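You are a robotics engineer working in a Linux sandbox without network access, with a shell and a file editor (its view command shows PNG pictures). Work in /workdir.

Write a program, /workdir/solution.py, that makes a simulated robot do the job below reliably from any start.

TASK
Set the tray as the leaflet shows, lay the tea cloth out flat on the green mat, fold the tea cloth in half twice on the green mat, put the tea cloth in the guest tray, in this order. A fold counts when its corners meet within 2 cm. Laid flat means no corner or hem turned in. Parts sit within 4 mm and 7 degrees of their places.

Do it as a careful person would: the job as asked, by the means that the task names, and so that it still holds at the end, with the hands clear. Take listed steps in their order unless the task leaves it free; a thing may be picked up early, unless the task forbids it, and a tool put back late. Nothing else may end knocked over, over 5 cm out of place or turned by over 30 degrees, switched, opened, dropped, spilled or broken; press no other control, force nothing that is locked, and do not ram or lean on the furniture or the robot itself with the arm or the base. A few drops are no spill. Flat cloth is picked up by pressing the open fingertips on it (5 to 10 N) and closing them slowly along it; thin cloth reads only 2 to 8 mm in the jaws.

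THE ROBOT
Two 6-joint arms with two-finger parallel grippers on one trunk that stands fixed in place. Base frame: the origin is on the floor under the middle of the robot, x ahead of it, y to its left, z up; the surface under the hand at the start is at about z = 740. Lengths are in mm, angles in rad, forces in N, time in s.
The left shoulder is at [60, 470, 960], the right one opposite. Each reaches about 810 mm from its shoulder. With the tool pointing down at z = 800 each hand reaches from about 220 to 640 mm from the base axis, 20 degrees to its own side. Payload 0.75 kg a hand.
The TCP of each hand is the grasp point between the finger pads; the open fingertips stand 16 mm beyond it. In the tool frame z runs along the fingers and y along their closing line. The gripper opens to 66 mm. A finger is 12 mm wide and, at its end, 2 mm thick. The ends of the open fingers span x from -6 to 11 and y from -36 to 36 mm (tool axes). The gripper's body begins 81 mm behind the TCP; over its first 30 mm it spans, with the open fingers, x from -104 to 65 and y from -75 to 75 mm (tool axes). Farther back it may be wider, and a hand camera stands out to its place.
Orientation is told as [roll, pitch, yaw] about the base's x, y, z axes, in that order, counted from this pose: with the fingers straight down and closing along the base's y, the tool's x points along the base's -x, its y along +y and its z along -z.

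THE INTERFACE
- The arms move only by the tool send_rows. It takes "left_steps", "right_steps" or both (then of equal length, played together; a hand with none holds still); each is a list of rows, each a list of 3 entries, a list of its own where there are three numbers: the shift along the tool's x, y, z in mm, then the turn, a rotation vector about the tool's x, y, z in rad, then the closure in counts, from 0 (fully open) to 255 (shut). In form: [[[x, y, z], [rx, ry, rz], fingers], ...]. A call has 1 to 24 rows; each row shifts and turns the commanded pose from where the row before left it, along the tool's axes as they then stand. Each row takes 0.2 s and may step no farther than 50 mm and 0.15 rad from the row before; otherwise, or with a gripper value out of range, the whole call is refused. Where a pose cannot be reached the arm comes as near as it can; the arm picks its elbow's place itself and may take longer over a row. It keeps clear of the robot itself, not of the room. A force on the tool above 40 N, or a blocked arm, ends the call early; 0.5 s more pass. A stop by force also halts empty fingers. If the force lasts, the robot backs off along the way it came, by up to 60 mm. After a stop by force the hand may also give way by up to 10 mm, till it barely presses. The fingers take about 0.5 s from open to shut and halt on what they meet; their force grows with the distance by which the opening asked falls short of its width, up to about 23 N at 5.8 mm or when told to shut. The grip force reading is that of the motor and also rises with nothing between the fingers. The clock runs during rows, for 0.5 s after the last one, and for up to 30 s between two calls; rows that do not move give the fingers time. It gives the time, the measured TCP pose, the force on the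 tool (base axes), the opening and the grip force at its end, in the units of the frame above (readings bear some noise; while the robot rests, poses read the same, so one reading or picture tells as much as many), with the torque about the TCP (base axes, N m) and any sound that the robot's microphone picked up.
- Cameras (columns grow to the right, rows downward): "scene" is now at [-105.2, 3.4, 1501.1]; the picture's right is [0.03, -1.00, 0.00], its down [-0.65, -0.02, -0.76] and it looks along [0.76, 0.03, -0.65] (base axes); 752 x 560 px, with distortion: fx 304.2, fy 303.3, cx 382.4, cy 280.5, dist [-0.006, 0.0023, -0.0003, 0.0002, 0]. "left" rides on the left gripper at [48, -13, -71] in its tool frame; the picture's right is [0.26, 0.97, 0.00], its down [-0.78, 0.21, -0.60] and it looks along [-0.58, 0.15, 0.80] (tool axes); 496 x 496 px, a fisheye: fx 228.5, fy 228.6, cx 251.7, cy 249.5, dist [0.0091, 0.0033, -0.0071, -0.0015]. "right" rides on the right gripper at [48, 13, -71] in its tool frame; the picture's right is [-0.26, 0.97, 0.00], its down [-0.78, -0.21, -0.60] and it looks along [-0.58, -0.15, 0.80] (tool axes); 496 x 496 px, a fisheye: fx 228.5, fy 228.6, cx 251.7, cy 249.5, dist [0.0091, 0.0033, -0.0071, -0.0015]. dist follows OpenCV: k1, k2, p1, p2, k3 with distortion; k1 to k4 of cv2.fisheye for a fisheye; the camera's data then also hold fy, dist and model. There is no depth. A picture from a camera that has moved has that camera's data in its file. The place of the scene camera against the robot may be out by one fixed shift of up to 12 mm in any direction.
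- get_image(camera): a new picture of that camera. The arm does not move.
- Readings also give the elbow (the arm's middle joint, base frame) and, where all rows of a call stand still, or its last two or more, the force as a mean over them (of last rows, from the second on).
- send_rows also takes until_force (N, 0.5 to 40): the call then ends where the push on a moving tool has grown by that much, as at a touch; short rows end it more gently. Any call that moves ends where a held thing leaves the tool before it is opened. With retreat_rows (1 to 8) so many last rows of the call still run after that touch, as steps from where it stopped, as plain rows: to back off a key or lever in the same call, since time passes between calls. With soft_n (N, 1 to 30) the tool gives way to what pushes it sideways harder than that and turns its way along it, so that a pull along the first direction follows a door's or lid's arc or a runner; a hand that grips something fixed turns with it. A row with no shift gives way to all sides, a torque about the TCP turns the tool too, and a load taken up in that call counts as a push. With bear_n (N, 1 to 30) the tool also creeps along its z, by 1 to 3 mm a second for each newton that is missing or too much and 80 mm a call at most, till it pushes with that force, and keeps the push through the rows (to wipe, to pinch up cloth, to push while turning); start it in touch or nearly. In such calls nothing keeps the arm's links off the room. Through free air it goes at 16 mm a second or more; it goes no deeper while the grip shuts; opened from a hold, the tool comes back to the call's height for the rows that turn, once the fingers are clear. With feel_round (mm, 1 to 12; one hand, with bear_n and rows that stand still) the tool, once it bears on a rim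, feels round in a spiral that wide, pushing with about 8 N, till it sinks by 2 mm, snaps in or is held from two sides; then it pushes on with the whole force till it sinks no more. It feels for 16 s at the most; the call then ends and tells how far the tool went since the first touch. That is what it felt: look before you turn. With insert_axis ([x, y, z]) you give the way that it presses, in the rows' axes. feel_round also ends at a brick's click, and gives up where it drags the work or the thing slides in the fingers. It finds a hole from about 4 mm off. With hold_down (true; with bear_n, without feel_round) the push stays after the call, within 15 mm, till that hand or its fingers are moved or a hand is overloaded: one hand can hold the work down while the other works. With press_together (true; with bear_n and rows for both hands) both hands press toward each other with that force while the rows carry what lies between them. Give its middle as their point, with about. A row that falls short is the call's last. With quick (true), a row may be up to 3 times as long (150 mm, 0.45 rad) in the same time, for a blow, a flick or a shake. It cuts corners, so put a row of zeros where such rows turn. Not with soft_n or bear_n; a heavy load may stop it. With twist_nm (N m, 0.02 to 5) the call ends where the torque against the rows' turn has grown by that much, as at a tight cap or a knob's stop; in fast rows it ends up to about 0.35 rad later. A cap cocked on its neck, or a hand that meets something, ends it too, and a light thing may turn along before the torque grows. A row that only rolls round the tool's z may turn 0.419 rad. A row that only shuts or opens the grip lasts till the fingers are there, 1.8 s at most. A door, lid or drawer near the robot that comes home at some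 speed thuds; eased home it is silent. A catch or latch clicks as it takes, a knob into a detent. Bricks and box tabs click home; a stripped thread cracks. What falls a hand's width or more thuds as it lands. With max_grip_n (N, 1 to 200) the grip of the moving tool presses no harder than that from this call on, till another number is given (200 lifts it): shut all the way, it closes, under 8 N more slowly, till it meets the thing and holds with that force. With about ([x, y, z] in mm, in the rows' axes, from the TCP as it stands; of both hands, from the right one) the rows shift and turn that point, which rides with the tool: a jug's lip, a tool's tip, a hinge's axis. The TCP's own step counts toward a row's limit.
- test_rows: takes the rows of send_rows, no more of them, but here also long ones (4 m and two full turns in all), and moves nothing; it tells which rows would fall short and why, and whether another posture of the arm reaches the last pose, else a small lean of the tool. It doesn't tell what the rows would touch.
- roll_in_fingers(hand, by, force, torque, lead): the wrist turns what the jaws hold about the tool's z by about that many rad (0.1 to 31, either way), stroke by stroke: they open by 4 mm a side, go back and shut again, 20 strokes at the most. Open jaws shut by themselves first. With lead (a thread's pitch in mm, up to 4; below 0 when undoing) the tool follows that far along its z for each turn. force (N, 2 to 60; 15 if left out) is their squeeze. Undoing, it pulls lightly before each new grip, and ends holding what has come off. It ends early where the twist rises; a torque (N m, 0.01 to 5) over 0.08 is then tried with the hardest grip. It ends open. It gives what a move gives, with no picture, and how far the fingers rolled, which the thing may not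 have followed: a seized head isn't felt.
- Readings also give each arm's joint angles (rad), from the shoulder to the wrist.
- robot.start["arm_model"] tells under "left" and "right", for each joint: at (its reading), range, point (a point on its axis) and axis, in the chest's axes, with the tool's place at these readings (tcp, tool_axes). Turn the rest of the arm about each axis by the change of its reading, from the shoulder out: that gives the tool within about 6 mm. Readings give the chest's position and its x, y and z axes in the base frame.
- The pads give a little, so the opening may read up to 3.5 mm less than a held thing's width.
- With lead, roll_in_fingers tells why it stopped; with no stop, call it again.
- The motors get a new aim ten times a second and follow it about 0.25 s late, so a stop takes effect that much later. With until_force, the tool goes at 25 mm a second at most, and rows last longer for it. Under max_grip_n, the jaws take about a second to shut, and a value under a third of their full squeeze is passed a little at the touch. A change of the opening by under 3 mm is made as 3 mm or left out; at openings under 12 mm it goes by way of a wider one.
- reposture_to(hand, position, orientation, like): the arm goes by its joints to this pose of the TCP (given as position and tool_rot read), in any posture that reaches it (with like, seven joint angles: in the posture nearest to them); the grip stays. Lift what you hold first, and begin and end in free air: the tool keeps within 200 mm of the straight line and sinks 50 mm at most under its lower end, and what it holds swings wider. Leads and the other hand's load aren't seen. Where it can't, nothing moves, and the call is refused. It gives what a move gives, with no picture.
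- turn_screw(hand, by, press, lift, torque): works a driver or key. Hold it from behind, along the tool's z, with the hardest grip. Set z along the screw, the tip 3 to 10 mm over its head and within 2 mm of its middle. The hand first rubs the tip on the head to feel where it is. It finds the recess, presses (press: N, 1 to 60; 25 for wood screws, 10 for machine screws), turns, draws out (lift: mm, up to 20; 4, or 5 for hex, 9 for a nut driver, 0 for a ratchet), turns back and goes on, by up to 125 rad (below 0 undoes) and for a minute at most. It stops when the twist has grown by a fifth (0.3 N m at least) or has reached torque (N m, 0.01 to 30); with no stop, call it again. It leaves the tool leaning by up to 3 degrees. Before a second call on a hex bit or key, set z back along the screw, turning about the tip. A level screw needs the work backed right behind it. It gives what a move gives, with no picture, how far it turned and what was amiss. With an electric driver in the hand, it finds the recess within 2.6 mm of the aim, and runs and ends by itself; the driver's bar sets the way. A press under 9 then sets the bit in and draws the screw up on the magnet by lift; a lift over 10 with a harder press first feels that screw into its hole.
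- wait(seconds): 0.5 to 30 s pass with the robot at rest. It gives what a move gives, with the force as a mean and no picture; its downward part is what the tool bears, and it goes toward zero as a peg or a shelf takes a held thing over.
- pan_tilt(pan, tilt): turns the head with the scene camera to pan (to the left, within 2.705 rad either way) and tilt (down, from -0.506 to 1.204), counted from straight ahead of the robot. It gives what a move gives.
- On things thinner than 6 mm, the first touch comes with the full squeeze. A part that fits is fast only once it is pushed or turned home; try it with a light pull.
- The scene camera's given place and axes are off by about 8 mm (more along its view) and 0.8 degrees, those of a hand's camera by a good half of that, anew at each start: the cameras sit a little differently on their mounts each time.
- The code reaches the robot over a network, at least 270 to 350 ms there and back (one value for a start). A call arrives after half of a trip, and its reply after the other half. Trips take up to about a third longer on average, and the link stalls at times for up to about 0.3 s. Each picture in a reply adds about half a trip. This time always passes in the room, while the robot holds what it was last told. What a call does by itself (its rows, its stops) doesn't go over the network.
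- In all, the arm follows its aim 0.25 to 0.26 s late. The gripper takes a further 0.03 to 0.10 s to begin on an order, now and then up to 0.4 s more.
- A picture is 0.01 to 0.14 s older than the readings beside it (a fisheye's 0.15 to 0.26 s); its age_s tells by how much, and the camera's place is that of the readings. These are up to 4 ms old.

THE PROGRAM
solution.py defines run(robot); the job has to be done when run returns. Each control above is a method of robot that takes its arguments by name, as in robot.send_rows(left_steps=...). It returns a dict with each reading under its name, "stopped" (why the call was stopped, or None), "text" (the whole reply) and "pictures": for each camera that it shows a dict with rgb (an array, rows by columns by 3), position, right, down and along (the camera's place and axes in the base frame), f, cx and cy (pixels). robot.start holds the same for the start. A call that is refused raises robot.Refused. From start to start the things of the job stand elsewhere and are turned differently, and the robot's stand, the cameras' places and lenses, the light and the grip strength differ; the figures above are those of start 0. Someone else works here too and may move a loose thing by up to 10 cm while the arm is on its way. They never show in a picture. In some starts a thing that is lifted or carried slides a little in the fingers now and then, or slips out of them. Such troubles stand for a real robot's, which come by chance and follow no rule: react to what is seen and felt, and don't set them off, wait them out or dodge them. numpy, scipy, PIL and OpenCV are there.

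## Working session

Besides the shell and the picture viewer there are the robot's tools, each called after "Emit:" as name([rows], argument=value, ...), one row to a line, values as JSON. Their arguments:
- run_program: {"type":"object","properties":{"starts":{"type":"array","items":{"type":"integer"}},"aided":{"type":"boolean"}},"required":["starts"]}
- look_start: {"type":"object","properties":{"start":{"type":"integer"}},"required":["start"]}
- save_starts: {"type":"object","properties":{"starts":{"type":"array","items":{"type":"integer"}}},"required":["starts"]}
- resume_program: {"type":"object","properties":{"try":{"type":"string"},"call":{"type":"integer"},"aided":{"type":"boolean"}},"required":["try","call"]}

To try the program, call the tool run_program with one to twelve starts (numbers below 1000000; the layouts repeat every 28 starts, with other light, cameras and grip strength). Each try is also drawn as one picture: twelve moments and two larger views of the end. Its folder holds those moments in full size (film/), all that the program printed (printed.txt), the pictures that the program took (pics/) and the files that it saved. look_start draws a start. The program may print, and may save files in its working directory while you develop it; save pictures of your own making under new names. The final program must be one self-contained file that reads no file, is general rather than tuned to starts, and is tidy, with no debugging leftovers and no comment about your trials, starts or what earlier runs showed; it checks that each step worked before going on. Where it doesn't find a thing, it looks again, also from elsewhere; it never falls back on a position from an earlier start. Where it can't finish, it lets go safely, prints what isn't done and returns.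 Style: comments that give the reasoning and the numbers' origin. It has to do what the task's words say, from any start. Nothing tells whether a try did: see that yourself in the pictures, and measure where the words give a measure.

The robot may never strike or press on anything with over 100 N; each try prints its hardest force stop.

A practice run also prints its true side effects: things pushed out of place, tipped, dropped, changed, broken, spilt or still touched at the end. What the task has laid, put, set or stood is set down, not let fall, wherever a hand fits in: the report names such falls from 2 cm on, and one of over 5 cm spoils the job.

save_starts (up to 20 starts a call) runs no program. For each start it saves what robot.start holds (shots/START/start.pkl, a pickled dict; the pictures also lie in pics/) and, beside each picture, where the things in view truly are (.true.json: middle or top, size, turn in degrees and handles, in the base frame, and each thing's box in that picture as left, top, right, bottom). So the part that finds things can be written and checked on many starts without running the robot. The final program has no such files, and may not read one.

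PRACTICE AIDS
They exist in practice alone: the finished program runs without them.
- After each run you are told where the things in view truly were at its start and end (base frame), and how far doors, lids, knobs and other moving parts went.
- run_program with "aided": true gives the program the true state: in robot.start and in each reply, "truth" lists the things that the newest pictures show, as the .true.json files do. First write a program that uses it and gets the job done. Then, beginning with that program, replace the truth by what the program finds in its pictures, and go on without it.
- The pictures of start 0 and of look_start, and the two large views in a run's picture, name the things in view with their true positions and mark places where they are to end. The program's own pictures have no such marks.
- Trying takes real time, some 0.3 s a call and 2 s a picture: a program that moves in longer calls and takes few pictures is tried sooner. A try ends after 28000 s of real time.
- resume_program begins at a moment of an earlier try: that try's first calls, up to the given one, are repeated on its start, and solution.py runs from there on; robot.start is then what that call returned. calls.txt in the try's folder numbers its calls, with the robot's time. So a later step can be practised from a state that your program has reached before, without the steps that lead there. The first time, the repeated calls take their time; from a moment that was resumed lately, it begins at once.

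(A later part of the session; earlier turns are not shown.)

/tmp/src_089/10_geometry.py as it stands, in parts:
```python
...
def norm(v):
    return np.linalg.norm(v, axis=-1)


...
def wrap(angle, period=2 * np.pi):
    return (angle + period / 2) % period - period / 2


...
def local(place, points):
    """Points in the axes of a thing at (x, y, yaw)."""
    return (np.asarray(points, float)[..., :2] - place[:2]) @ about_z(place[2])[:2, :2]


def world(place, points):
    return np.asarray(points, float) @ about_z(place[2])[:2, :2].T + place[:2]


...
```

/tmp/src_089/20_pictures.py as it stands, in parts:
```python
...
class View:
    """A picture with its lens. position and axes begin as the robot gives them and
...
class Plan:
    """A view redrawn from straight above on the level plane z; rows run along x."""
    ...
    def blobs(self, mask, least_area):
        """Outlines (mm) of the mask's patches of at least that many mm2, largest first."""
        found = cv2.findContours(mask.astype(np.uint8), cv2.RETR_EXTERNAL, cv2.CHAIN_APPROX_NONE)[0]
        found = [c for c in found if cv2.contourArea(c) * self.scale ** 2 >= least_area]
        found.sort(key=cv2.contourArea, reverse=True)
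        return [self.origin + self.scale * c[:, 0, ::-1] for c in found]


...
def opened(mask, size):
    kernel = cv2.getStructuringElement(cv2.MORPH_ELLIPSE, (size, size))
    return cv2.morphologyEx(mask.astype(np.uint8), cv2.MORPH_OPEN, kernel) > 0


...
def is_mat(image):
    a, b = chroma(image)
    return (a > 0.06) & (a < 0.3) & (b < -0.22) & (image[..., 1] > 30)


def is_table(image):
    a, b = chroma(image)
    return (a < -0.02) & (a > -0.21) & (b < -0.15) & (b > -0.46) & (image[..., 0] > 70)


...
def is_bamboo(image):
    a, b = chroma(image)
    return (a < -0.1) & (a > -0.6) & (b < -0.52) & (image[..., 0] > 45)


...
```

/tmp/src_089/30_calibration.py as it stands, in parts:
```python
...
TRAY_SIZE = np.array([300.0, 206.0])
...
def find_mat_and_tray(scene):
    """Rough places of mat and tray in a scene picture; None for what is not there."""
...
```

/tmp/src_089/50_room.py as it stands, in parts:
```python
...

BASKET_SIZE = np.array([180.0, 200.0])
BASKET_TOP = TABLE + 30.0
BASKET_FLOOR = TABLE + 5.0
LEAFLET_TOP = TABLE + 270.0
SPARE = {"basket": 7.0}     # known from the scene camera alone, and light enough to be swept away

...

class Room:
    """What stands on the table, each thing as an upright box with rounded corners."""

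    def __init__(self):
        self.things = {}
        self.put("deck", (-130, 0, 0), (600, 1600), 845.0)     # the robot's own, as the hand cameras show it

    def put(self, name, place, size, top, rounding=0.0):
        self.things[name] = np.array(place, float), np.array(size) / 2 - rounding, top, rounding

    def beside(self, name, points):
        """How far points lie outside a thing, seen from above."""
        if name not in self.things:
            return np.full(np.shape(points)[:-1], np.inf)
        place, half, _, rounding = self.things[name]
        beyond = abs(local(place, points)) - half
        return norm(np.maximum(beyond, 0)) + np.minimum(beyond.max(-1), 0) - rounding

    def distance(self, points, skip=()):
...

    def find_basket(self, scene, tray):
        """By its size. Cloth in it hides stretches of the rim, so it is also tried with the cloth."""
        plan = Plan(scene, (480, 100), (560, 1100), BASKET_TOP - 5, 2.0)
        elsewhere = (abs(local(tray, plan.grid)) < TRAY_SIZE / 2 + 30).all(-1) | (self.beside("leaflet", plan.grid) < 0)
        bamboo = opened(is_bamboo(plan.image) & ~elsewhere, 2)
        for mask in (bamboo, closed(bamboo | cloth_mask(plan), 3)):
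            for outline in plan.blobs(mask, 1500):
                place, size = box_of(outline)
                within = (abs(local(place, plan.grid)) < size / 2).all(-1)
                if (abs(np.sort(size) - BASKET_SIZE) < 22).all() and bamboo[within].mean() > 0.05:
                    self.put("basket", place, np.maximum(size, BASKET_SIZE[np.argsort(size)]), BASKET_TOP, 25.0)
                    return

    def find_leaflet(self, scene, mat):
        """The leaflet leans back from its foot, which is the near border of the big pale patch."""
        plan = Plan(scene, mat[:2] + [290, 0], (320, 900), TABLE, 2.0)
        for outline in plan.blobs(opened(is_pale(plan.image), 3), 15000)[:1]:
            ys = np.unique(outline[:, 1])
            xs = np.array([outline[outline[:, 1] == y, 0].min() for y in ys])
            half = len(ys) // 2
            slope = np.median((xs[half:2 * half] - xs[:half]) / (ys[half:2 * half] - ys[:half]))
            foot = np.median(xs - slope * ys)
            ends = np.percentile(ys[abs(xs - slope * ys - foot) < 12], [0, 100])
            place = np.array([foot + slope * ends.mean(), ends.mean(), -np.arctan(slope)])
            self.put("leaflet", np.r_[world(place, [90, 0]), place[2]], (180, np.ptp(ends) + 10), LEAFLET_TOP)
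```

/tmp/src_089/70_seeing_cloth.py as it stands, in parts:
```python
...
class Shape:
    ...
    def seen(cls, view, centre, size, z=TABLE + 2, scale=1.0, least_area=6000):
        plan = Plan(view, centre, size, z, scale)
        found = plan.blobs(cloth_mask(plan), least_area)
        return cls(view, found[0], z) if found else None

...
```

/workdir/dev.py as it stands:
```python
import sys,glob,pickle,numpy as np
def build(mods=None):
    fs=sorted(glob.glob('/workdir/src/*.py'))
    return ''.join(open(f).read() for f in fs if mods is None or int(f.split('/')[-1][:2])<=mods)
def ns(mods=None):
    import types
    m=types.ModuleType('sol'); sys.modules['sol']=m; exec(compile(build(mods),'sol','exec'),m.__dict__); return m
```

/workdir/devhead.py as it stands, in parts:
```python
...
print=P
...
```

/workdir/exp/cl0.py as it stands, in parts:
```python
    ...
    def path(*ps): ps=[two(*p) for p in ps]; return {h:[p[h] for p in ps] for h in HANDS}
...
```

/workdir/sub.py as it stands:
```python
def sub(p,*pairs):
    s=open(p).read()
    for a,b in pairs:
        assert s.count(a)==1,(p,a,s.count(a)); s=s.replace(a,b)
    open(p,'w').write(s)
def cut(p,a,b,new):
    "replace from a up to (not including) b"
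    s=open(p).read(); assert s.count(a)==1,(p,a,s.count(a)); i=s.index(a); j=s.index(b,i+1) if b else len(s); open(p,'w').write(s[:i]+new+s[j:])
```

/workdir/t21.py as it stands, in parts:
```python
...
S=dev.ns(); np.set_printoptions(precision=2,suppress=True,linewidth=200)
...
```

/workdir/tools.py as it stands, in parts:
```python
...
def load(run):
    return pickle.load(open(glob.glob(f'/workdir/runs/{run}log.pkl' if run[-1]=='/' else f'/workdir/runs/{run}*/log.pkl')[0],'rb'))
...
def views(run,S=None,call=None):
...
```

```bash
cd /workdir && cut -c1-330 runs/089_start14/out.txt | tail -32; grep -n "COMPARTMENT\|TRAY_" src/30_calibration.py; (time python3 dry.py) 2>&1 | cut -c1-200 | tail -34
```

```text
[113] RESUME 085_start14:113
[115] SURVEY in t 270 area 0.48 box 156 310 0.52 756.00 [[473, 127, 744], [475, -173, 741], [474, -176, 746], [468, 124, 745]] [300, 300, 6, 3, 303, 297]
[115] SNAP
[115] strip [402.5 -28.4   0. ] (array([148.3, 150.8]), array([300.8, 303.5]))
[115] goal [460.  -15.    1.6]
[115] > turn_strip
[120] > stroke {'left': ([361.0, 89.0], [-46.0, -66.0]), 'right': ([444.0, -146.0], [112.0, 82.0])}
[122] SURVEY stroke t 293 area 0.48 box 308 154 0.52 756.00 [[370, 133, 745], [598, -58, 741], [599, -61, 744], [366, 127, 746]] [297, 299, 7, 3, 300, 297]
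[122] SNAP
[122] strip [439.8 -20.5   0.9] (array([151.1, 149.2]), array([298.7, 302.3]))
[122] goal [460.  -15.    1.6]
[122] > turn_strip
[128] > stroke {'left': ([374.0, 10.0], [13.0, -45.0]), 'right': ([506.0, -51.0], [27.0, 56.0])}
[131] SURVEY stroke t 318 area 0.48 box 301 155 0.51 757.00 [[317, 63, 744], [613, 50, 741], [615, 49, 744], [318, 55, 745]] [296, 297, 8, 2, 298, 295]
[131] SNAP
[131] strip [463.5 -16.4   1.5] (array([152.1, 152.3]), array([292.6, 300.5]))
[131] goal [460.  -15.    1.6]
[131] > second_fold
[135] edge aim [('l', [[-18.0, 15.0], [-26.0, 17.0]]), ('r', [[114.0, -16.0], [121.0, -18.0]])]
[137] press ('l', 'x -0.7 y -0.7 z 1.9 roll -3.0 tilt 19 F 11 up -2') ('r', 'x 2.4 y -1.5 z 2.3 roll 2.1 tilt 19 F 10 up -2')
[141] pinched tips [[349, 31, 759], [346, -62, 762]] w [2.9, 3.4] C [[349, 44, 784], [604, 55, 741], [606, 54, 744], [352, 41, 790]] [255, 254, 4, 2] 790.00
[141] in hand [[-5.0, 1.0, -27.0], [0.0, -3.0, -32.0]]
[149] foot goal [350. -15.   0.] seen [323.2 -27.2   0.1] 0.07 true [[501, 44, 896], [309, 40, 741], [316, 49, 742], [505, 41, 902]] [192, 189, 5, 11]
[152] down tips [[336, 22, 752], [341, -74, 751]] w [2.9, 3.4] C [[329, 32, 775], [317, 42, 741], [324, 50, 741], [331, 28, 782]] [16, 23, 4, 11] 784.00
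[158] SURVEY second_fold t 384 area 0.26 box 159 164 0.26 786.00 [[308, 31, 752], [316, 42, 741], [324, 50, 741], [302, 20, 752]] [14, 37, 13, 11, 25, 26]
[158] SNAP
[158] real 234.92
9:TRAY_SIZE = np.array([300.0, 206.0])
10:TRAY_TOP = TABLE + 16.0
11:TRAY_FLOOR = TABLE + 6.0
12:COMPARTMENT = np.array([-47.0, 0.0])    # the middle of the cloth's place, in the tray's axes
13:COMPARTMENT_SIZE = 190.0
79:        corners = rectangle(self.value[kind], MAT_SIZE if kind == "mat" else TRAY_SIZE)
84:        lines[~facing, :, 2] = TRAY_TOP
162:            if rough is None or norm(rectangle(rough, TRAY_SIZE) - rectangle(tray, TRAY_SIZE)).max() < 22:
186:    for outline in plan.blobs(opened(is_wood(plan.image), 5), 0.6 * TRAY_SIZE.prod()):
190:        misfit = abs(np.log(size / TRAY_SIZE)).max()
0 [465.  30.] (np.float64(-170.0), np.float64(218.0)) [403.  45.   0.] [460.   -15.     1.57] [('turn', [[347.0, -18.0], [538.0, -13.0]]), 'fold2']
1 [465. -70.] (np.float64(-270.0), np.float64(130.0)) [403. -32.   0.] [460.   -15.     1.57] [('turn', [[316.0, 13.0], [544.0, -78.0]]), 'fold2']
2 [415.  80.] (np.float64(-120.0), np.float64(190.0)) [403.  35.   0.] [440.   -15.     1.57] [('turn', [[305.0, -37.0], [536.0, 6.0]]), 'fold2']
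3 [465. -70.] (np.float64(-270.0), np.float64(126.0)) [403. -36.   0.] [460.   -15.     1.57] [('turn', [[316.0, 12.0], [544.0, -80.0]]), 'fold2']
4 [465. -70.] (np.float64(-270.0), np.float64(130.0)) [403. -32.   0.] [460.   -15.     1.57] [('turn', [[316.0, 18.0], [544.0, -73.0]]), 'fold2']
5 [465. -70.] (np.float64(-270.0), np.float64(104.0)) [403. -58.   0.] [460.   -15.     1.57] [('turn', [[369.0, -37.0], [525.0, -23.0]]), 'fold2']
6 [465.  30.] (np.float64(-170.0), np.float64(168.0)) [403.   6.   0.] [460.   -15.     1.57] [('turn', [[372.0, -18.0], [526.0, -25.0]]), 'fold2']
7 [515. -70.] (np.float64(-270.0), np.float64(130.0)) [418. -32.   0.] [460.   -15.     1.57] [('turn', [[323.0, 18.0], [549.0, -74.0]]), 'fold2']
8 [465. -70.] (np.float64(-270.0), np.float64(56.0)) [ 403. -106.    0.] [460.   -59.     1.57] [('turn', [[334.0, -87.0], [557.0, -32.0]]), 'fold2']
9 [465.  30.] (np.float64(-170.0), np.float64(224.0)) [403.  45.   0.] [460.   -15.     1.57] [('turn', [[347.0, -18.0], [538.0, -13.0]]), 'fold2']
10 [465.  30.] (np.float64(-170.0), np.float64(176.0)) [403.  14.   0.] [460.   -15.     1.57] [('turn', [[372.0, -18.0], [526.0, -25.0]]), 'fold2']
11 [465. -70.] (np.float64(-270.0), np.float64(116.0)) [403. -46.   0.] [460.   -15.     1.57] [('turn', [[367.0, -38.0], [525.0, -23.0]]), 'fold2']
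12 [465. -70.] (np.float64(-270.0), np.float64(98.0)) [403. -64.   0.] [460.   -17.     1.57] [('turn', [[325.0, -20.0], [554.0, -14.0]]), 'fold2']
13 [465. -70.] (np.float64(-270.0), np.float64(130.0)) [403. -32.   0.] [460.   -15.     1.57] [('turn', [[316.0, 13.0], [544.0, -78.0]]), 'fold2']
14 [465. -70.] (np.float64(-270.0), np.float64(130.0)) [403. -32.   0.] [460.   -15.     1.57] [('turn', [[316.0, 18.0], [544.0, -73.0]]), 'fold2']
15 [ 415. -120.] (np.float64(-320.0), np.float64(80.0)) [403. -82.   0.] [440.   -35.     1.57] [('turn', [[316.0, -71.0], [538.0, -10.0]]), 'fold2']
16 [465.  30.] (np.float64(-170.0), np.float64(182.0)) [403.  20.   0.] [460.   -15.     1.57] [('turn', [[347.0, -18.0], [538.0, -13.0]]), 'fold2']
17 [465. -20.] (np.float64(-220.0), np.float64(168.0)) [403.   6.   0.] [460.   -15.     1.57] [('turn', [[372.0, -18.0], [526.0, -25.0]]), 'fold2']
18 [465.  30.] (np.float64(-170.0), np.float64(230.0)) [403.  45.   0.] [460.   -15.     1.57] [('turn', [[347.0, -18.0], [538.0, -13.0]]), 'fold2']
19 [465. -70.] (np.float64(-270.0), np.float64(82.0)) [403. -80.   0.] [460.   -33.     1.57] [('turn', [[325.0, -35.0], [556.0, -28.0]]), 'fold2']
20 [465. -70.] (np.float64(-270.0), np.float64(130.0)) [403. -32.   0.] [460.   -15.     1.57] [('turn', [[316.0, 18.0], [544.0, -73.0]]), 'fold2']
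21 [465. -70.] (np.float64(-270.0), np.float64(130.0)) [403. -32.   0.] [460.   -15.     1.57] [('turn', [[316.0, 13.0], [544.0, -78.0]]), 'fold2']
22 [465.  30.] (np.float64(-170.0), np.float64(230.0)) [403.  45.   0.] [460.   -15.     1.57] [('turn', [[347.0, -18.0], [538.0, -13.0]]), 'fold2']
23 [ 415. -170.] (np.float64(-370.0), np.float64(-24.0)) [ 403. -186.    0.] [ 440.   -139.      1.57] [('turn', [[307.0, -151.0], [552.0, -101.0]]), 'fold2']
24 [465. -70.] (np.float64(-270.0), np.float64(68.0)) [403. -94.   0.] [460.   -47.     1.57] [('turn', [[343.0, -91.0], [582.0, -5.0]]), 'fold2']
25 [ 415. -120.] (np.float64(-320.0), np.float64(54.0)) [ 403. -108.    0.] [440.   -61.     1.57] [('turn', [[313.0, -92.0], [542.0, -32.0]]), 'fold2']
26 [465. -70.] (np.float64(-270.0), np.float64(130.0)) [403. -32.   0.] [460.   -15.     1.57] [('turn', [[316.0, 13.0], [544.0, -78.0]]), 'fold2']
27 [465. -70.] (np.float64(-270.0), np.float64(118.0)) [403. -44.   0.] [460.   -15.     1.57] [('turn', [[365.0, -38.0], [525.0, -23.0]]), 'fold2']

real	0m22.855s
user	0m22.496s
sys	0m0.458s
```

```bash
cd /workdir && cat sub.py t29.py t21.py && sed -n 1,75p src/30_calibration.py && sed -n 150,194p src/30_calibration.py
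```

```text
def sub(p,*pairs):
    s=open(p).read()
    for a,b in pairs:
        assert s.count(a)==1,(p,a,s.count(a)); s=s.replace(a,b)
    open(p,'w').write(s)
def cut(p,a,b,new):
    "replace from a up to (not including) b"
    s=open(p).read(); assert s.count(a)==1,(p,a,s.count(a)); i=s.index(a); j=s.index(b,i+1) if b else len(s); open(p,'w').write(s[:i]+new+s[j:])
from t21 import *
for s in (2,8,9,14,16,17,18,21,26):
    run=f'085_start{s}/'; V,c,_=views(run,S); L=load(run); o=[]
    B=[t for r in L for t in r[2].get('truth') or [] if 'basket' in t['name']][0]; m=[t for r in L for t in r[2].get('truth') or [] if t['name']=='green mat'][0]
    true=np.r_[S.world(c.value['mat'],np.array(B['centre'][:2])-m['top'][:2]),np.radians(B['yaw']+90)]
    for i in [i for i in V if V[i].name=='scene' and 'survey' in L[i][1]][1:(3 if s==16 else 5)]:
        plan=S.Plan(V[i],(480,100),(560,1100),770.,2.0); tray=c.value['tray']
        el=(abs(S.local(tray,plan.grid))<S.TRAY_SIZE/2+30).all(-1); b=S.opened(S.is_bamboo(plan.image)&~el,2)&(plan.grid[...,0]<560)
        p=S.local(true,plan.grid[b]); p=p[(abs(p)<130).all(1)]
        o.append((np.percentile(p,.2,axis=0)+[90,100]).round().astype(int).tolist()+(np.percentile(p,99.8,axis=0)-[90,100]).round().astype(int).tolist())
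    print(s,true.round(2),o)
from tools import *
import dev,pickle
S=dev.ns(); np.set_printoptions(precision=2,suppress=True,linewidth=200)
def arms_at(run,i):
    L=load(run); sn=pickle.load(open(f'runs/{run}snap.pkl','rb')); k=max(j for j in sn if j<=i); d,v,extra=pickle.loads(sn[k])
    a=S.Arms.__new__(S.Arms); a.__dict__.update(d); a.calibration=S.Calibration(v['mat'],v['tray']); a.calibration.value=v
    j=i
    while 'left_position' not in L[j][2]: j-=1
    a._read(L[j][2]); room=S.Room(); room.things.update(extra['things']); return a,room
if __name__=='__main__':
  for run,i,away in (('084_start18/',89,True),('084_start18/',173,True),('084_start21/',86,True)):
    a,room=arms_at(run,i); J=S.Cloth(a,room); pair=S.Pair(a,room,{h:a.pose(h) for h in S.HANDS},upright=True)
    print(run,i,pair.start,[round(S.yaw_of(pair.axes[h]),2) for h in S.HANDS],J.mat)
    orig=pair.paths
    def paths(st,leans=0.0):
        for k,(x,y,z,angle,span) in enumerate(st):
            swing=S.about_z(angle-pair.start[3])
            poses=[a.swung(h,S.at([x,y]+S.SIDE[h]*span/2*S.heading(angle),z),swing@pair.axes[h]) for h in S.HANDS]
            if not all(poses): print('  unreachable',k,st[k],[bool(p) for p in poses]); return None
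            g=S.hands_apart(poses); c=min(room.clearance(p,0.) for p in poses)
            if g<6 or c<3: print('  tight',k,st[k],g,c); return None
        return 1
    pair.paths=paths; J.hanging_route(pair,away,True)

# ------------------------------------------------------------- calibration
# The readings are off by degrees, but in a steady way: each joint has an offset, each
# arm's foot and each camera a small shift. These are fitted at the start, together with
# the places of mat and tray, so that the edges of mat, tray and fingertips fall where
# the pictures show them. All later work is done in the frame that results.

MAT_SIZE = np.array([380.0, 400.0])
TRAY_SIZE = np.array([300.0, 206.0])
TRAY_TOP = TABLE + 16.0
TRAY_FLOOR = TABLE + 6.0
COMPARTMENT = np.array([-47.0, 0.0])    # the middle of the cloth's place, in the tray's axes
COMPARTMENT_SIZE = 190.0
# A fingertip's outline in the tool frame, with y counted outward from its pad: the
# tip's two corners, a point up its back and one up its pad. Triangulated from hand
# pictures at several openings; the finger on the camera's side comes first.
FINGERTIP = np.array([
    [[8.43, 0.48, 17.97], [-1.24, 0.02, 16.33], [13.38, 12.06, -7.6], [-12.37, 3.21, -11.6]],
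    [[8.45, 0.11, 16.77], [-1.44, -0.07, 16.35], [12.49, 14.37, -7.6], [-11.76, 2.85, -11.6]]])
TIP = np.array([3.5, 0.0, 16.5])    # the middle between the fingertips

# What is fitted, and how far (mm, rad) it is expected to lie from the given value.
ARM_SPREAD = np.r_[0.02, 0.02, 0.02, 0.05, 0.05, 0.06,     # joint offsets
                   5, 5, 4, 0.005, 0.005,                  # the foot's shift and lean
                   4, 4, 4, 0.005, 0.005, 0.005]           # the camera on its mount
SPREAD = {"left": ARM_SPREAD, "right": ARM_SPREAD, "scene": np.r_[9, 9, 9, 0.01, 0.01, 0.01],
          "mat": np.r_[40, 40, 0.1], "tray": np.r_[40, 40, 0.1]}
# The surfaces that meet at each kind of edge, and over how many pixels.
BORDERS = {"mat": (is_mat, is_table, 4), "tray": (is_wood, is_table, 4), "fingers": (is_finger, is_lit, 3)}


class Calibration:
    def __init__(self, mat, tray):
        self.guess = {name: np.zeros(len(spread)) for name, spread in SPREAD.items()}
        self.guess.update(mat=np.array(mat, float), tray=np.array(tray, float))
        self.value = {name: guess.copy() for name, guess in self.guess.items()}
        self.sightings = []
        self.gain = {}

    def tool(self, hand, q):
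        """True TCP and tool axes at read joint angles."""
        x = self.value[hand]
        position, axes = forward(hand, q + x[:6])[:2]
        lean = turn([x[9], x[10], 0])
        return SHOULDER[hand] + x[6:9] + lean @ (position - SHOULDER[hand]), lean @ axes

    def joints(self, hand, position, axes):
        """The joint readings at which the tool truly has this pose; None if out of reach."""
        x = self.value[hand]
        back = turn([x[9], x[10], 0]).T
        q = inverse(hand, SHOULDER[hand] + back @ (position - SHOULDER[hand] - x[6:9]), back @ axes)
        if q is None or (q - x[:6] < JOINT_LOW).any() or (q - x[:6] > JOINT_HIGH).any():
            return None
        return q - x[:6]

    def mount(self, hand):
        x = self.value[hand]
        return MOUNT[hand][0] + x[11:14], turn(x[14:17]) @ MOUNT[hand][1]

    def place(self, view):
        """Give a view its true position and axes."""
        if view.name in HANDS:
            view.tcp, view.tool = self.tool(view.name, view.joints)
            shift, axes = self.mount(view.name)
            view.position, view.axes = view.tcp + view.tool @ shift, view.tool @ axes
        else:
            x = self.value["scene"]
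            view.position, view.axes = view.given_position + x[:3], turn(x[3:]) @ view.given_axes
        return view

    def _edges(self, kind, view):
        """The model's edges as (from, to), each with its surface on the left as seen."""
        if kind == "fingers":
            lines = []
            for s in (1.0, -1.0):
                for name in spreads:
                    self.value[name] += change[first[name]:first[name] + len(spreads[name])]
        fitted, self.sightings = {}, []
        for view, kind, rays, _ in matches:
            fitted[view.name, kind] = fitted.get((view.name, kind), 0) + len(rays)
        return fitted

    def follow_tray(self, view):
        """Fit the tray's place anew from one picture: it is loose, and its recesses leave little play."""
        tray = self.value["tray"]
        if view.name == "scene":
            rough = find_mat_and_tray(view)[1]      # good to 15 mm
            if rough is None or norm(rectangle(rough, TRAY_SIZE) - rectangle(tray, TRAY_SIZE)).max() < 22:
                return
            tray[:] = rough
        self.guess["tray"] = tray.copy()
        self.add(view, ["tray"])
        self.solve({"tray": np.r_[8, 8, 0.02]}, (0.06, 0.03, 0.015, 0.008))


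def box_of(outline):
    """Place (x, y, yaw within 45 degrees) and size of the smallest rectangle round an outline."""
    centre, size, angle = cv2.minAreaRect(np.asarray(outline, np.float32))
    yaw = wrap(np.radians(angle), np.pi / 2)
    swapped = abs(wrap(np.radians(angle) - yaw, np.pi)) > 1
    return np.r_[centre, yaw], np.array(size[::-1] if swapped else size)


def find_mat_and_tray(scene):
    """Rough places of mat and tray in a scene picture; None for what is not there."""
    plan = Plan(scene, (500, 0), (700, 1500), TABLE, 3.0)
    mat = tray = None
    for outline in plan.blobs(opened(is_mat(plan.image), 5), 0.5 * MAT_SIZE.prod())[:1]:
        mat, size = box_of(outline)
        mat[:2] = world(mat, (MAT_SIZE - size) / 2)     # measured from the near right corner
    least = 0.25
    for outline in plan.blobs(opened(is_wood(plan.image), 5), 0.6 * TRAY_SIZE.prod()):
        place, size = box_of(outline)
        if size[1] > size[0]:
            place[2], size = wrap(place[2] + np.pi / 2, np.pi), size[::-1]
        misfit = abs(np.log(size / TRAY_SIZE)).max()
        if misfit < least:
            tray, least = place, misfit
    return mat, tray
```

```bash
cd /workdir && cat > /tmp/ed1.py <<'E'
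import sys; sys.path.insert(0,'/workdir')
from sub import *
p='src/50_room.py'
cut(p,'    def find_basket(','    def find_leaflet(','''    def find_basket(self, scene, tray):
        """Where a box of its size takes in most bamboo and least table. Cloth counts for nothing:
        it may hide the rim, and what it leaves in doubt stays as it was last seen."""
        plan = Plan(scene, (480, 100), (560, 1100), BASKET_TOP, 2.0)
        elsewhere = (abs(local(tray, plan.grid)) < TRAY_SIZE / 2 + 30).all(-1) | (self.beside("leaflet", plan.grid) < 0)
        bamboo = opened(is_bamboo(plan.image) & ~elsewhere, 2)
        votes = np.float32(bamboo) - (is_table(plan.image) | is_mat(plan.image) | elsewhere)
        patch = plan.scale * np.moveaxis(np.mgrid[-68:69, -68:69], 0, -1)
        fits = []
        for yaw in np.arange(0, np.pi, np.pi / 90):
            box = beyond_box(local(np.r_[0, 0, yaw], patch), BASKET_SIZE, BASKET_ROUNDING) < 0
            scores = cv2.filter2D(votes, -1, np.float32(box))
            if "basket" in self.things:
                last = self.things["basket"][0]
                scores -= np.minimum(8 * norm(plan.grid - last[:2]) + 600 * abs(wrap(yaw - last[2], np.pi)), 300)
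            fits.append((scores.max(), np.r_[plan.grid.reshape(-1, 2)[scores.argmax()], yaw]))
        score, place = max(fits, key=lambda fit: fit[0])
        if score > 300:
            self.put("basket", place, BASKET_SIZE, BASKET_TOP, BASKET_ROUNDING)

''')
sub(p,('BASKET_SIZE = np.array([180.0, 200.0])\n','BASKET_SIZE = np.array([184.0, 204.0])\nBASKET_ROUNDING = 25.0\n'),
('SPARE = {"basket": 7.0} ','SPARE = {"basket": 6.0} '),
('''class Room:
''','''def beyond_box(points, size, rounding):
    """How far points lie outside a rectangle with rounded corners whose middle is the origin."""
    beyond = abs(points) - size / 2 + rounding
    return norm(np.maximum(beyond, 0)) + np.minimum(beyond.max(-1), 0) - rounding


class Room:
'''),
('np.array(place, float), np.array(size) / 2 - rounding, top, rounding','np.array(place, float), np.array(size), top, rounding'),
('''        place, half, _, rounding = self.things[name]
        beyond = abs(local(place, points)) - half
        return norm(np.maximum(beyond, 0)) + np.minimum(beyond.max(-1), 0) - rounding
''','''        place, size, _, rounding = self.things[name]
        return beyond_box(local(place, points), size, rounding)
'''))
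E
python3 /tmp/ed1.py; cat > t30.py <<'E'
from t21 import *
import time
for s in (2,8,9,14,16,17,18,21,26,28,31,38,39,51):
    run=f'085_start{s}/'
    try: V,c,_=views(run,S)
    except Exception as e: continue
    L=load(run); o=[]; room=S.Room(); m=[t for r in L for t in r[2].get('truth') or [] if t['name']=='green mat'][0]
    for i in [i for i in V if V[i].name=='scene' and i>14][:9]:
        B=[t for t in L[i][2].get('truth') or [] if 'basket' in t['name']]
        if not B: continue
        B=B[0]; true=np.r_[S.world(c.value['mat'],np.array(B['centre'][:2])-m['top'][:2]),np.radians(B['yaw']+90)]
        t=time.time(); room.find_leaflet(V[i],c.value['mat']); room.find_basket(V[i],c.value['tray']); t=time.time()-t
        p=room.things.get('basket'); o.append(p and [*(p[0][:2]-true[:2]).round().astype(int).tolist(),round(np.degrees(S.wrap(p[0][2]-true[2],np.pi)))])
    print(s,true.round(2),'%.2f'%t,o)
E
python3 t30.py
```

```text
2 [376.82 300.37   0.05] 0.68 [[-1, -2, 1], [-1, -2, 1], [-1, -1, 1], [-1, -1, 1], [-1, -2, 1], [-1, -2, 1], [-1, -2, 1], [-1, -2, 1], [-1, -2, 1]]
8 [376.82 300.37   0.05] 0.68 []
9 [380.13 324.09   0.07] 0.71 [[-6, -2, 0], [-6, -2, 0], [-6, -4, 0], [-6, -2, 0], [-6, -2, 0], [-6, -2, 0], [-6, -2, 0], [-6, -2, 0], [-6, -2, 0]]
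14 [392.25 307.08   0.05] 0.66 [[168, 341, 87], [168, 341, 87], [168, 341, 87], [168, 341, 87], [168, 341, 87], [168, 341, 87], [362, 341, 87], [362, 341, 87], [362, 341, 87]]
16 [393.41 281.65   0.03] 0.73 [[-5, -2, 0], [-5, -4, 0]]
17 [393.41 281.65   0.03] 0.73 []
18 [396.8  379.9    0.31] 0.65 [[-7, -2, 0], [-7, -2, 0], [-7, -4, 0], [-7, -2, 0], [-7, -2, 0], [-7, -2, 0], [-7, -2, 0], [-7, -2, 0], [-7, -2, 0]]
21 [396.8  379.9    0.31] 0.65 []
26 [366.5  237.35   0.  ] 0.63 [[-6, -1, 2], [-6, -1, 2]]
28 [413.76 321.23  -0.21] 0.61 [[-4, -1, 0], [-4, -1, 0], [-4, -1, 0], [-4, -1, 0], [-4, -1, 0], [-4, -1, 0], [-4, -1, 0], [-4, -1, 0], [-4, -1, 0]]
31 [413.76 321.23  -0.21] 0.61 []
38 [413.76 321.23  -0.21] 0.61 []
```

```bash
cd /workdir && cat > /tmp/q.py <<'E'
import sys; sys.path.insert(0,'/workdir')
from t21 import *
import cv2
ims=[]
for s in (14,8,21,18):
    run=f'085_start{s}/'; V,c,_=views(run,S); L=load(run); I=[i for i in V if V[i].name=='scene']; print(s,I[:6],[t['name'] for t in L[I[2]][2]['truth']])
    plan=S.Plan(V[I[2]],(480,100),(560,1100),770.,2.0); b=S.is_bamboo(plan.image); im=np.uint8(np.clip(plan.image*1.4,0,255)); im[b]=(255,0,0); ims.append(im[::-1,::-1,::-1])
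cv2.imwrite('v/a.png',np.vstack([np.hstack(ims[:2]),np.hstack(ims[2:])]))
E
cp /tmp/q.py q.py; python3 q.py
```

```text
14 [4, 30, 32, 54, 78, 87] ['drip bowl', 'tea mug', 'tea infuser', 'mug lid', 'tea cloth', 'green mat', 'tray', 'guest tray', 'bamboo basket']
8 [4, 30, 32, 49, 64, 101] ['drip bowl', 'tea mug', 'tea infuser', 'mug lid', 'tea cloth', 'green mat', 'tray', 'guest tray']
21 [4, 30, 32, 48, 72, 96] ['drip bowl', 'tea mug', 'tea infuser', 'mug lid', 'tea cloth', 'green mat', 'tray', 'guest tray']
18 [4, 30, 32, 49, 72, 96] ['drip bowl', 'tea mug', 'tea infuser', 'mug lid', 'tea cloth', 'green mat', 'tray', 'bamboo basket', 'red tin']
```

View /workdir/v/a.png

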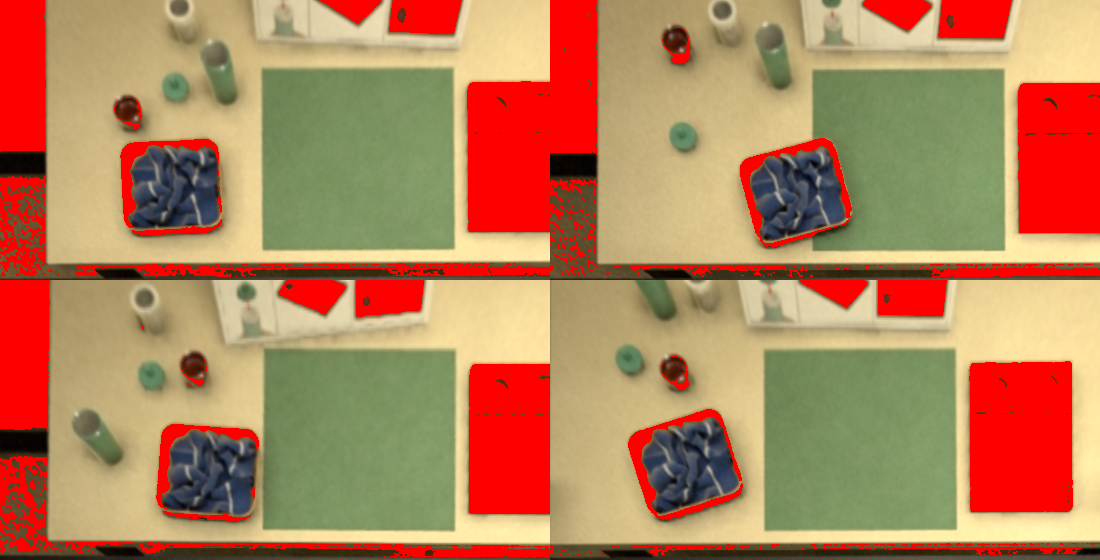

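```bash
cd /workdir && cat > /tmp/ed1.py <<'E'
import sys; sys.path.insert(0,'/workdir')
from sub import *
p='src/50_room.py'
sub(p,('''        bamboo = opened(is_bamboo(plan.image) & ~elsewhere, 2)
''','''        for table in plan.blobs(opened(is_table(plan.image), 5), 20000)[:1]:
            elsewhere |= plan.grid[..., 1] > table[:, 1].max()      # the floor has bamboo's colour, too
        bamboo = opened(is_bamboo(plan.image) & ~elsewhere, 2)
'''))
E
python3 /tmp/ed1.py; python3 - <<'E'
import re
s=open('/workdir/t30.py').read()
s=s.replace("B=[t for t in L[i][2].get('truth') or [] if 'basket' in t['name']]","B=[t for r in L[i:]+L[:i][::-1] for t in r[2].get('truth') or [] if 'basket' in t['name']]").replace('[:9]','[:6]').replace("(2,8,9,14,16,17,18,21,26,28,31,38,39,51)","(8,14,16,17,21,26,31,38)")
open('/workdir/t30.py','w').write(s)
E
python3 t30.py; cat > /tmp/q.py <<'E'
from t21 import *
import glob,json
S=dev.ns()
for n in range(28):
    st=pickle.load(open(f'shots/{n}/start.pkl','rb')); v=S.View('scene',st['pictures']['scene']); mat,tray=S.find_mat_and_tray(v)
    T=json.load(open(glob.glob(f'shots/{n}/**/*scene.true.json',recursive=True)[0])); T=T if isinstance(T,list) else T.get('things',T); T={t['name']:t for t in T}
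    m=np.array(T['green mat']['top'][:2],float); room=S.Room(); room.find_leaflet(v,np.r_[m,0]); room.find_basket(v,np.r_[m+[-5,-330],0]); p=room.things.get('basket'); B=T.get('bamboo basket')
    print(n,p and p[0].round(2),B and (B['centre'],B['yaw']))
E
cp /tmp/q.py q.py; python3 q.py
```

```text
8 [379.37 157.93   0.26] 0.61 [[-3, -3, 1], [-3, -3, 1], [-3, -2, 1], [-3, -2, 1], [-3, -2, 1], [-3, -2, 1]]
14 [392.25 307.08   0.05] 0.63 [[-6, -1, -1], [-6, -1, -1], [-6, -1, -1], [-6, -1, -1], [-6, -1, -1], [-6, -1, -1]]
16 [452.7  133.95  -0.58] 0.62 [[-5, -2, 0], [-5, -2, 0], [-5, -4, 0], [-3, 0, 1], [-3, 0, 1], [-3, 0, 1]]
17 [388.79 270.82  -0.21] 0.65 [[-5, -1, 0], [-5, -1, 0], [-5, -1, 0], [-3, -1, 0], [-3, -1, 0], [-3, -1, 0]]
21 [380.54 233.31  -0.07] 0.67 [[-5, 1, 0], [-5, 1, 0], [-5, -1, 0], [-5, -1, 0], [-5, -1, 0], [-5, -1, 0]]
26 [366.5  237.35   0.  ] 0.69 [[-4, 1, 0], [-4, 1, 0], [-4, -1, 2], [-4, 1, 2], [-4, 1, 2], [-4, 1, 2]]
31 [366.72 226.03   0.09] 0.63 [[-5, -2, -1], [-5, -2, -1], [-5, -2, -1], [-5, -2, -1], [-5, -2, -1], [-5, -2, -1]]
38 [398.45 277.46  -0.52] 0.60 [[-4, -1, 0], [-4, -1, 0], [-4, -1, 0], [-4, -1, 0], [-4, -1, 0], [-4, -1, 0]]
0 [422.   336.     2.93] ([418.0, 321.0, 755.0], -102.0)
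1 [ 758.   -156.      1.57] ([386.0, 236.0, 755.0], -86.0)
2 [366.   290.     0.07] ([368.0, 294.0, 755.0], -87.0)
3 [376.   220.     0.14] ([369.0, 230.0, 755.0], -85.0)
4 [392.   268.     3.04] ([385.0, 255.0, 755.0], -96.0)
5 [380.   204.     0.07] ([374.0, 207.0, 755.0], -87.0)
6 [378.  284.    2.9] ([383.0, 272.0, 755.0], -105.0)
7 [ 200. -406.    0.] None
8 [370.   144.     0.28] ([382.0, 160.0, 755.0], -75.0)
9 [378.   318.     0.07] ([378.0, 328.0, 755.0], -86.0)
10 [400.   276.     2.62] ([401.0, 279.0, 755.0], -120.0)
11 [386.   210.     2.97] ([394.0, 220.0, 755.0], -99.0)
12 [364.   216.     0.07] ([373.0, 202.0, 755.0], -86.0)
13 [396.   242.     0.03] ([379.0, 234.0, 755.0], -86.0)
14 [382.   304.     0.07] ([394.0, 307.0, 755.0], -87.0)
15 [368.   276.     0.03] ([348.0, 253.0, 755.0], -90.0)
16 [378.   288.     0.03] ([390.0, 286.0, 755.0], -88.0)
17 [396.   270.     2.93] ([387.0, 272.0, 755.0], -102.0)
18 [394.   384.     0.31] ([399.0, 380.0, 755.0], -72.0)
19 [394.   198.     0.03] ([368.0, 185.0, 755.0], -88.0)
20 [398.   318.     3.11] ([394.0, 311.0, 755.0], -93.0)
21 [372.   232.     3.04] ([380.0, 235.0, 755.0], -94.0)
22 [358.   352.     0.07] ([363.0, 362.0, 755.0], -88.0)
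23 [366.    76.     0.07] ([356.0, 79.0, 755.0], -87.0)
24 [386.   172.     3.04] ([383.0, 172.0, 755.0], -97.0)
25 [340.   162.     0.03] ([348.0, 158.0, 755.0], -90.0)
26 [378. 244.   0.] ([367.0, 235.0, 755.0], -90.0)
27 [406.   212.     2.86] ([422.0, 222.0, 755.0], -107.0)
```

```bash
cd /workdir && python3 - <<'E'
import json,glob
for n in (7,1):
  for f in glob.glob(f'shots/{n}/**/*.true.json',recursive=True):
    T=json.load(open(f)); T=T if isinstance(T,list) else T.get('things',T); print(f,[(t['name'],t.get('centre',t.get('top'))) for t in T])
E
python3 -c "
import cv2,glob,numpy as np
cv2.imwrite('v/a.png',np.hstack([cv2.imread(glob.glob(f'shots/{n}/**/*scene.png',recursive=True)[0]) for n in (7,1)]))"
```

```text
shots/7/pics/000_scene.true.json [('drip bowl', [593.0, 142.0, 755.0]), ('tea mug', [664.0, 329.0, 777.0]), ('tea infuser', [692.0, 202.0, 764.0]), ('mug lid', [588.0, 232.0, 754.0]), ('tea cloth', [436.0, 280.0, 760.0]), ('green mat', [515.0, -70.0, 740.0]), ('tray', [463.0, -400.0, 746.0]), ('guest tray', [510.0, -400.0, 748.0])]
shots/7/pics/000_right.true.json [('drip bowl', [593.0, 142.0, 755.0]), ('tea mug', [664.0, 329.0, 777.0]), ('tea infuser', [692.0, 202.0, 764.0]), ('mug lid', [588.0, 232.0, 754.0]), ('tea cloth', [436.0, 280.0, 760.0]), ('green mat', [515.0, -70.0, 740.0]), ('tray', [463.0, -400.0, 746.0]), ('guest tray', [510.0, -400.0, 748.0])]
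shots/7/pics/000_left.true.json [('drip bowl', [593.0, 142.0, 755.0]), ('tea mug', [664.0, 329.0, 777.0]), ('tea infuser', [692.0, 202.0, 764.0]), ('mug lid', [588.0, 232.0, 754.0]), ('tea cloth', [436.0, 280.0, 760.0]), ('green mat', [515.0, -70.0, 740.0]), ('tray', [463.0, -400.0, 746.0]), ('guest tray', [510.0, -400.0, 748.0])]
shots/1/pics/000_scene.true.json [('drip bowl', [536.0, 140.0, 755.0]), ('tea mug', [731.0, 277.0, 777.0]), ('tea infuser', [547.0, 336.0, 764.0]), ('mug lid', [690.0, 407.0, 754.0]), ('tea cloth', [384.0, 235.0, 760.0]), ('green mat', [465.0, -70.0, 740.0]), ('tray', [413.0, -400.0, 746.0]), ('bamboo basket', [386.0, 236.0, 755.0])]
shots/1/pics/000_right.true.json [('drip bowl', [536.0, 140.0, 755.0]), ('tea mug', [731.0, 277.0, 777.0]), ('tea infuser', [547.0, 336.0, 764.0]), ('mug lid', [690.0, 407.0, 754.0]), ('tea cloth', [384.0, 235.0, 760.0]), ('green mat', [465.0, -70.0, 740.0]), ('tray', [413.0, -400.0, 746.0]), ('bamboo basket', [386.0, 236.0, 755.0])]
shots/1/pics/000_left.true.json [('drip bowl', [536.0, 140.0, 755.0]), ('tea mug', [731.0, 277.0, 777.0]), ('tea infuser', [547.0, 336.0, 764.0]), ('mug lid', [690.0, 407.0, 754.0]), ('tea cloth', [384.0, 235.0, 760.0]), ('green mat', [465.0, -70.0, 740.0]), ('tray', [413.0, -400.0, 746.0]), ('bamboo basket', [386.0, 236.0, 755.0])]
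```

View /workdir/v/a.png

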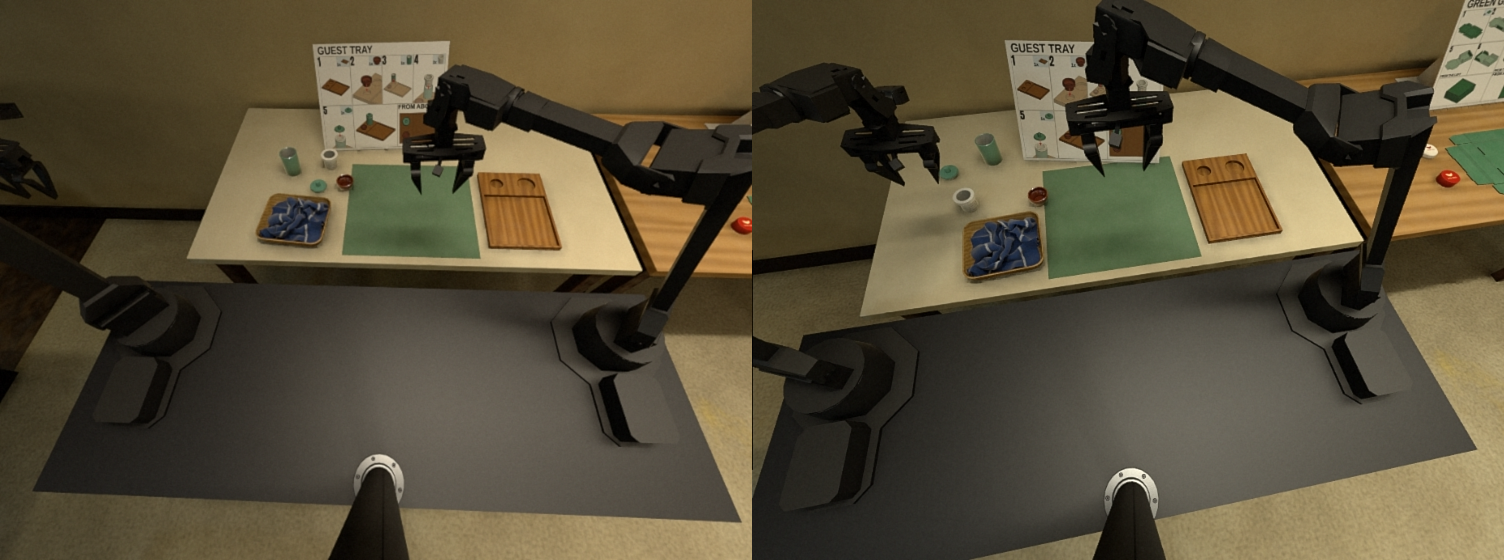

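```bash
cd /workdir && cat > /tmp/ed1.py <<'E'
import sys; sys.path.insert(0,'/workdir')
from sub import *
p='src/50_room.py'
sub(p,('''            elsewhere |= plan.grid[..., 1] > table[:, 1].max()      # the floor has bamboo's colour, too
''','''            # The floor has bamboo's colour, too.
            elsewhere |= (plan.grid[..., 1] > table[:, 1].max()) | (plan.grid[..., 0] < table[:, 0].min())
'''),
('cv2.filter2D(votes, -1, np.float32(box))','cv2.filter2D(votes, -1, np.float32(box), borderType=cv2.BORDER_CONSTANT)'),
('''        plan = Plan(scene, (480, 100), (560, 1100), BASKET_TOP, 2.0)
''','''        plan = Plan(scene, (480, 150), (560, 1000), BASKET_TOP - 6, 2.0)    # its near wall shows as well
'''))
E
python3 /tmp/ed1.py; python3 t30.py; python3 q.py | awk 'NR==2||NR==8'; cat t28.py; python3 sm.py 085 2>&1 | cut -c1-260 | head -120
```

```text
8 [379.37 157.93   0.26] 0.57 [[1, -1, 1], [1, -1, 1], [1, 0, 1], [1, 0, 1], [1, 0, 1], [1, 0, 1]]
14 [392.25 307.08   0.05] 0.63 [[-2, 1, 1], [-2, 1, 1], [-2, 1, 1], [-2, 1, 1], [-2, 1, 1], [-2, 1, 1]]
16 [452.7  133.95  -0.58] 0.55 [[-1, 0, 0], [-1, 0, 0], [-1, 0, 0], [3, 2, 1], [3, 2, 1], [3, 2, 1]]
17 [388.79 270.82  -0.21] 0.59 [[1, 1, 0], [1, 1, 0], [1, 1, 0], [1, 1, 0], [1, 1, 0], [1, 1, 0]]
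21 [380.54 233.31  -0.07] 0.59 [[-1, 3, 0], [-1, 3, 0], [-1, 1, 0], [-1, 3, 0], [-1, 3, 0], [-1, 3, 0]]
26 [366.5  237.35   0.  ] 0.61 [[0, 3, 0], [0, 3, 0], [0, 3, 0], [0, 3, 0], [0, 3, 0], [0, 3, 0]]
31 [366.72 226.03   0.09] 0.59 [[-1, 0, 1], [-1, 0, 1], [-1, 0, 1], [-1, 0, 1], [-1, 0, 1], [-1, 0, 1]]
38 [398.45 277.46  -0.52] 0.62 [[0, 3, 0], [0, 3, 0], [0, 3, 0], [0, 3, 0], [0, 3, 0], [0, 3, 0]]
1 [ 758.   -142.      2.76] ([386.0, 236.0, 755.0], -86.0)
7 [470.  308.    1.5] None
"t28.py run i...: pair options offline"
from t21 import *
import sys
run=sys.argv[1]+'/'; V,c,_=views(run,S); L=load(run)
for i in map(int,sys.argv[2:]):
    a,room=arms_at(run,i); J=S.Cloth(a,room); sh=S.Shape.seen(V[i],J.mat[:2],(560,1300))
    print(i,J.free_width(),'on basket',(room.beside('basket',sh.outline)<8).mean())
    for k in sh.corners:
        print('  ',k.tip.round(),'angle %.2f'%k.angle,k.striped,'blunt %.0f'%k.blunt,{h[0]:[(round(float(S.wrap(S.yaw_of(p[1])-S.bearing(k.inward))),1),round(float(np.arccos(-p[1][2,2])),2)) for p in J.corner_poses(h,sh,k)] for h in S.HANDS})
    old=J.hanging_route
    def hr(pair,away,hem,*x):
        r=old(pair,away,hem,*x); print('     route',pair.start.round(1),away,hem,bool(r)); return r
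    J.hanging_route=hr
    r=J.best_pair(sh,[],(),False); print('  ->',r and ({h:k.tip.round().tolist() for h,k in r[0].items()},r[2:]))
085_start2 .32 .32 B .48 D .68 HTT .80 HTT .76 HTT R(r of the tea cloth is not where it was@121) .76 HTT .80/L13.1 s .81/L8.6 s .78 HTT .76 HTT .83 HTT .76 HTT .77 !!if J.arms.reply['time']>globals().get('LIMIT',1e9): raise TimeoutError !!TimeoutError real 104
085_start8 .32 .32 B .46 D .45 HTT .48 HTF R( can't reach where the cloth has to go@116) .49 HTT .65 HTF .52 HTT .62 HFT .85/L6.0 s .88/L4.9 s .89/L4.6 s .95/L2.4 s .96/L2.6 s .95/L2.3 D .77 !!if J.arms.reply['time']>globals().get('LIMIT',1e9): raise TimeoutEr
085_start9 .33 .33 B .55 HTT .92/L4.7 s .95/L3.0 s .98/L1.6 s 1.00/L1.0 F1 .52[5,6]@131 F2 R( corners could not be gripped together@168) .52 no-strip .52 HTT .34 HFT .41 HTF .59 HFT .88/L5.2 !!if J.arms.reply['time']>globals().get('LIMIT',1e9): raise TimeoutEr
085_start14 .32 .32 B .65 HTT .93/L3.5 s 1.00/L0.8 F1 .52[3,6]@113 F2 R( corners could not be gripped together@141) .48 no-strip .48 HTT .37 HTT .35 HFT .40 HTT .37 HFT .40 !!if J.arms.reply['time']>globals().get('LIMIT',1e9): raise TimeoutError !!TimeoutError
085_start16 .32 .32 B .48 HTT .44 D .45 D R(ht hand): the held thing left the tool@103) .46 D .43 HTT R( can't reach where the cloth has to go@147) .38 D .49 D .45 D .43 D .46 HTT R(r of the tea cloth is not where it was@232) .46 D R(st would have to spin roun
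085_start17 .32 .32 B .49 HTT .79 HFT .86 HTT .86 HTT .96 HTT R(st would have to spin round on the way@171) R(st would have to spin round on the way@173) R(st would have to spin round on the way@175) R(st would have to spin round on the way@177) R(st would hav
085_start18 .32 .32 B .66 HTT .82 HTT .95/L2.3 s R(the hands would touch each other@96) .95/L2.3 s .96/L1.6 s 1.00/L1.0 s 1.00/L0.8 F1 .52[3,7]@150 slide_for_pick s .51 F2 R( corners could not be gripped together@194) .50 no-strip .50 HFT .44 HTT .49 HFT .35 !
085_start21 .32 .32 B .48 HTT .85 HTT .89/L4.9 s .98/L1.4 s 1.00/L0.6 F1 .52[1,7]@137 slide_for_pick s .52 F2 .27[2,21,27,33,35,25]@184 no-strip T .29[2,37,29,41,43,27] no-packet no-strip .29[2,37,29,41,43,27] D .38 D .47 HFT .49 !!if J.arms.reply['time']>glob
085_start26 .32 .32 B .67 HTT .88 HTT .97/L1.5 s 1.00/L0.8 F1 .53[4,5]@146 F2 .28[3,25,15,13,10,12]@183 no-strip T .30[5,24,76,54,59,71] no-packet no-strip .30[5,24,76,54,59,71] D .30 D .30 HFF .28 HTF .27 !!if J.arms.reply['time']>globals().get('LIMIT',1e9): 
085_start28 relay take carry seat take carry relay take carry seat take carry relay take carry seat take carry relay take carry seat take carry DONE 444.40 {'drip bowl': ([0.2, 0.8, 0.0], 0), 'tea mug': ([-1.8, 0.8, 0.0], 0), 'tea infuser': ([-1.4, 1.1, 0.0], 
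085_start31 relay take carry seat take carry relay take carry seat take carry relay take carry seat take carry relay take carry seat take carry DONE 443.10 {'drip bowl': ([0.1, 0.7, 0.0], 0), 'tea mug': ([-1.3, 1.7, 0.0], 0), 'tea infuser': ([2.0, 3.1, 0.0], 0
085_start38 relay take carry seat take carry R( drip bowl would not go into its place@194) seat take carry relay take carry seat take carry relay take carry seat take carry relay take carry seat take carry DONE 620.30 {'drip bowl': ([0.4, 0.5, 0.0], 0), 'tea m
```

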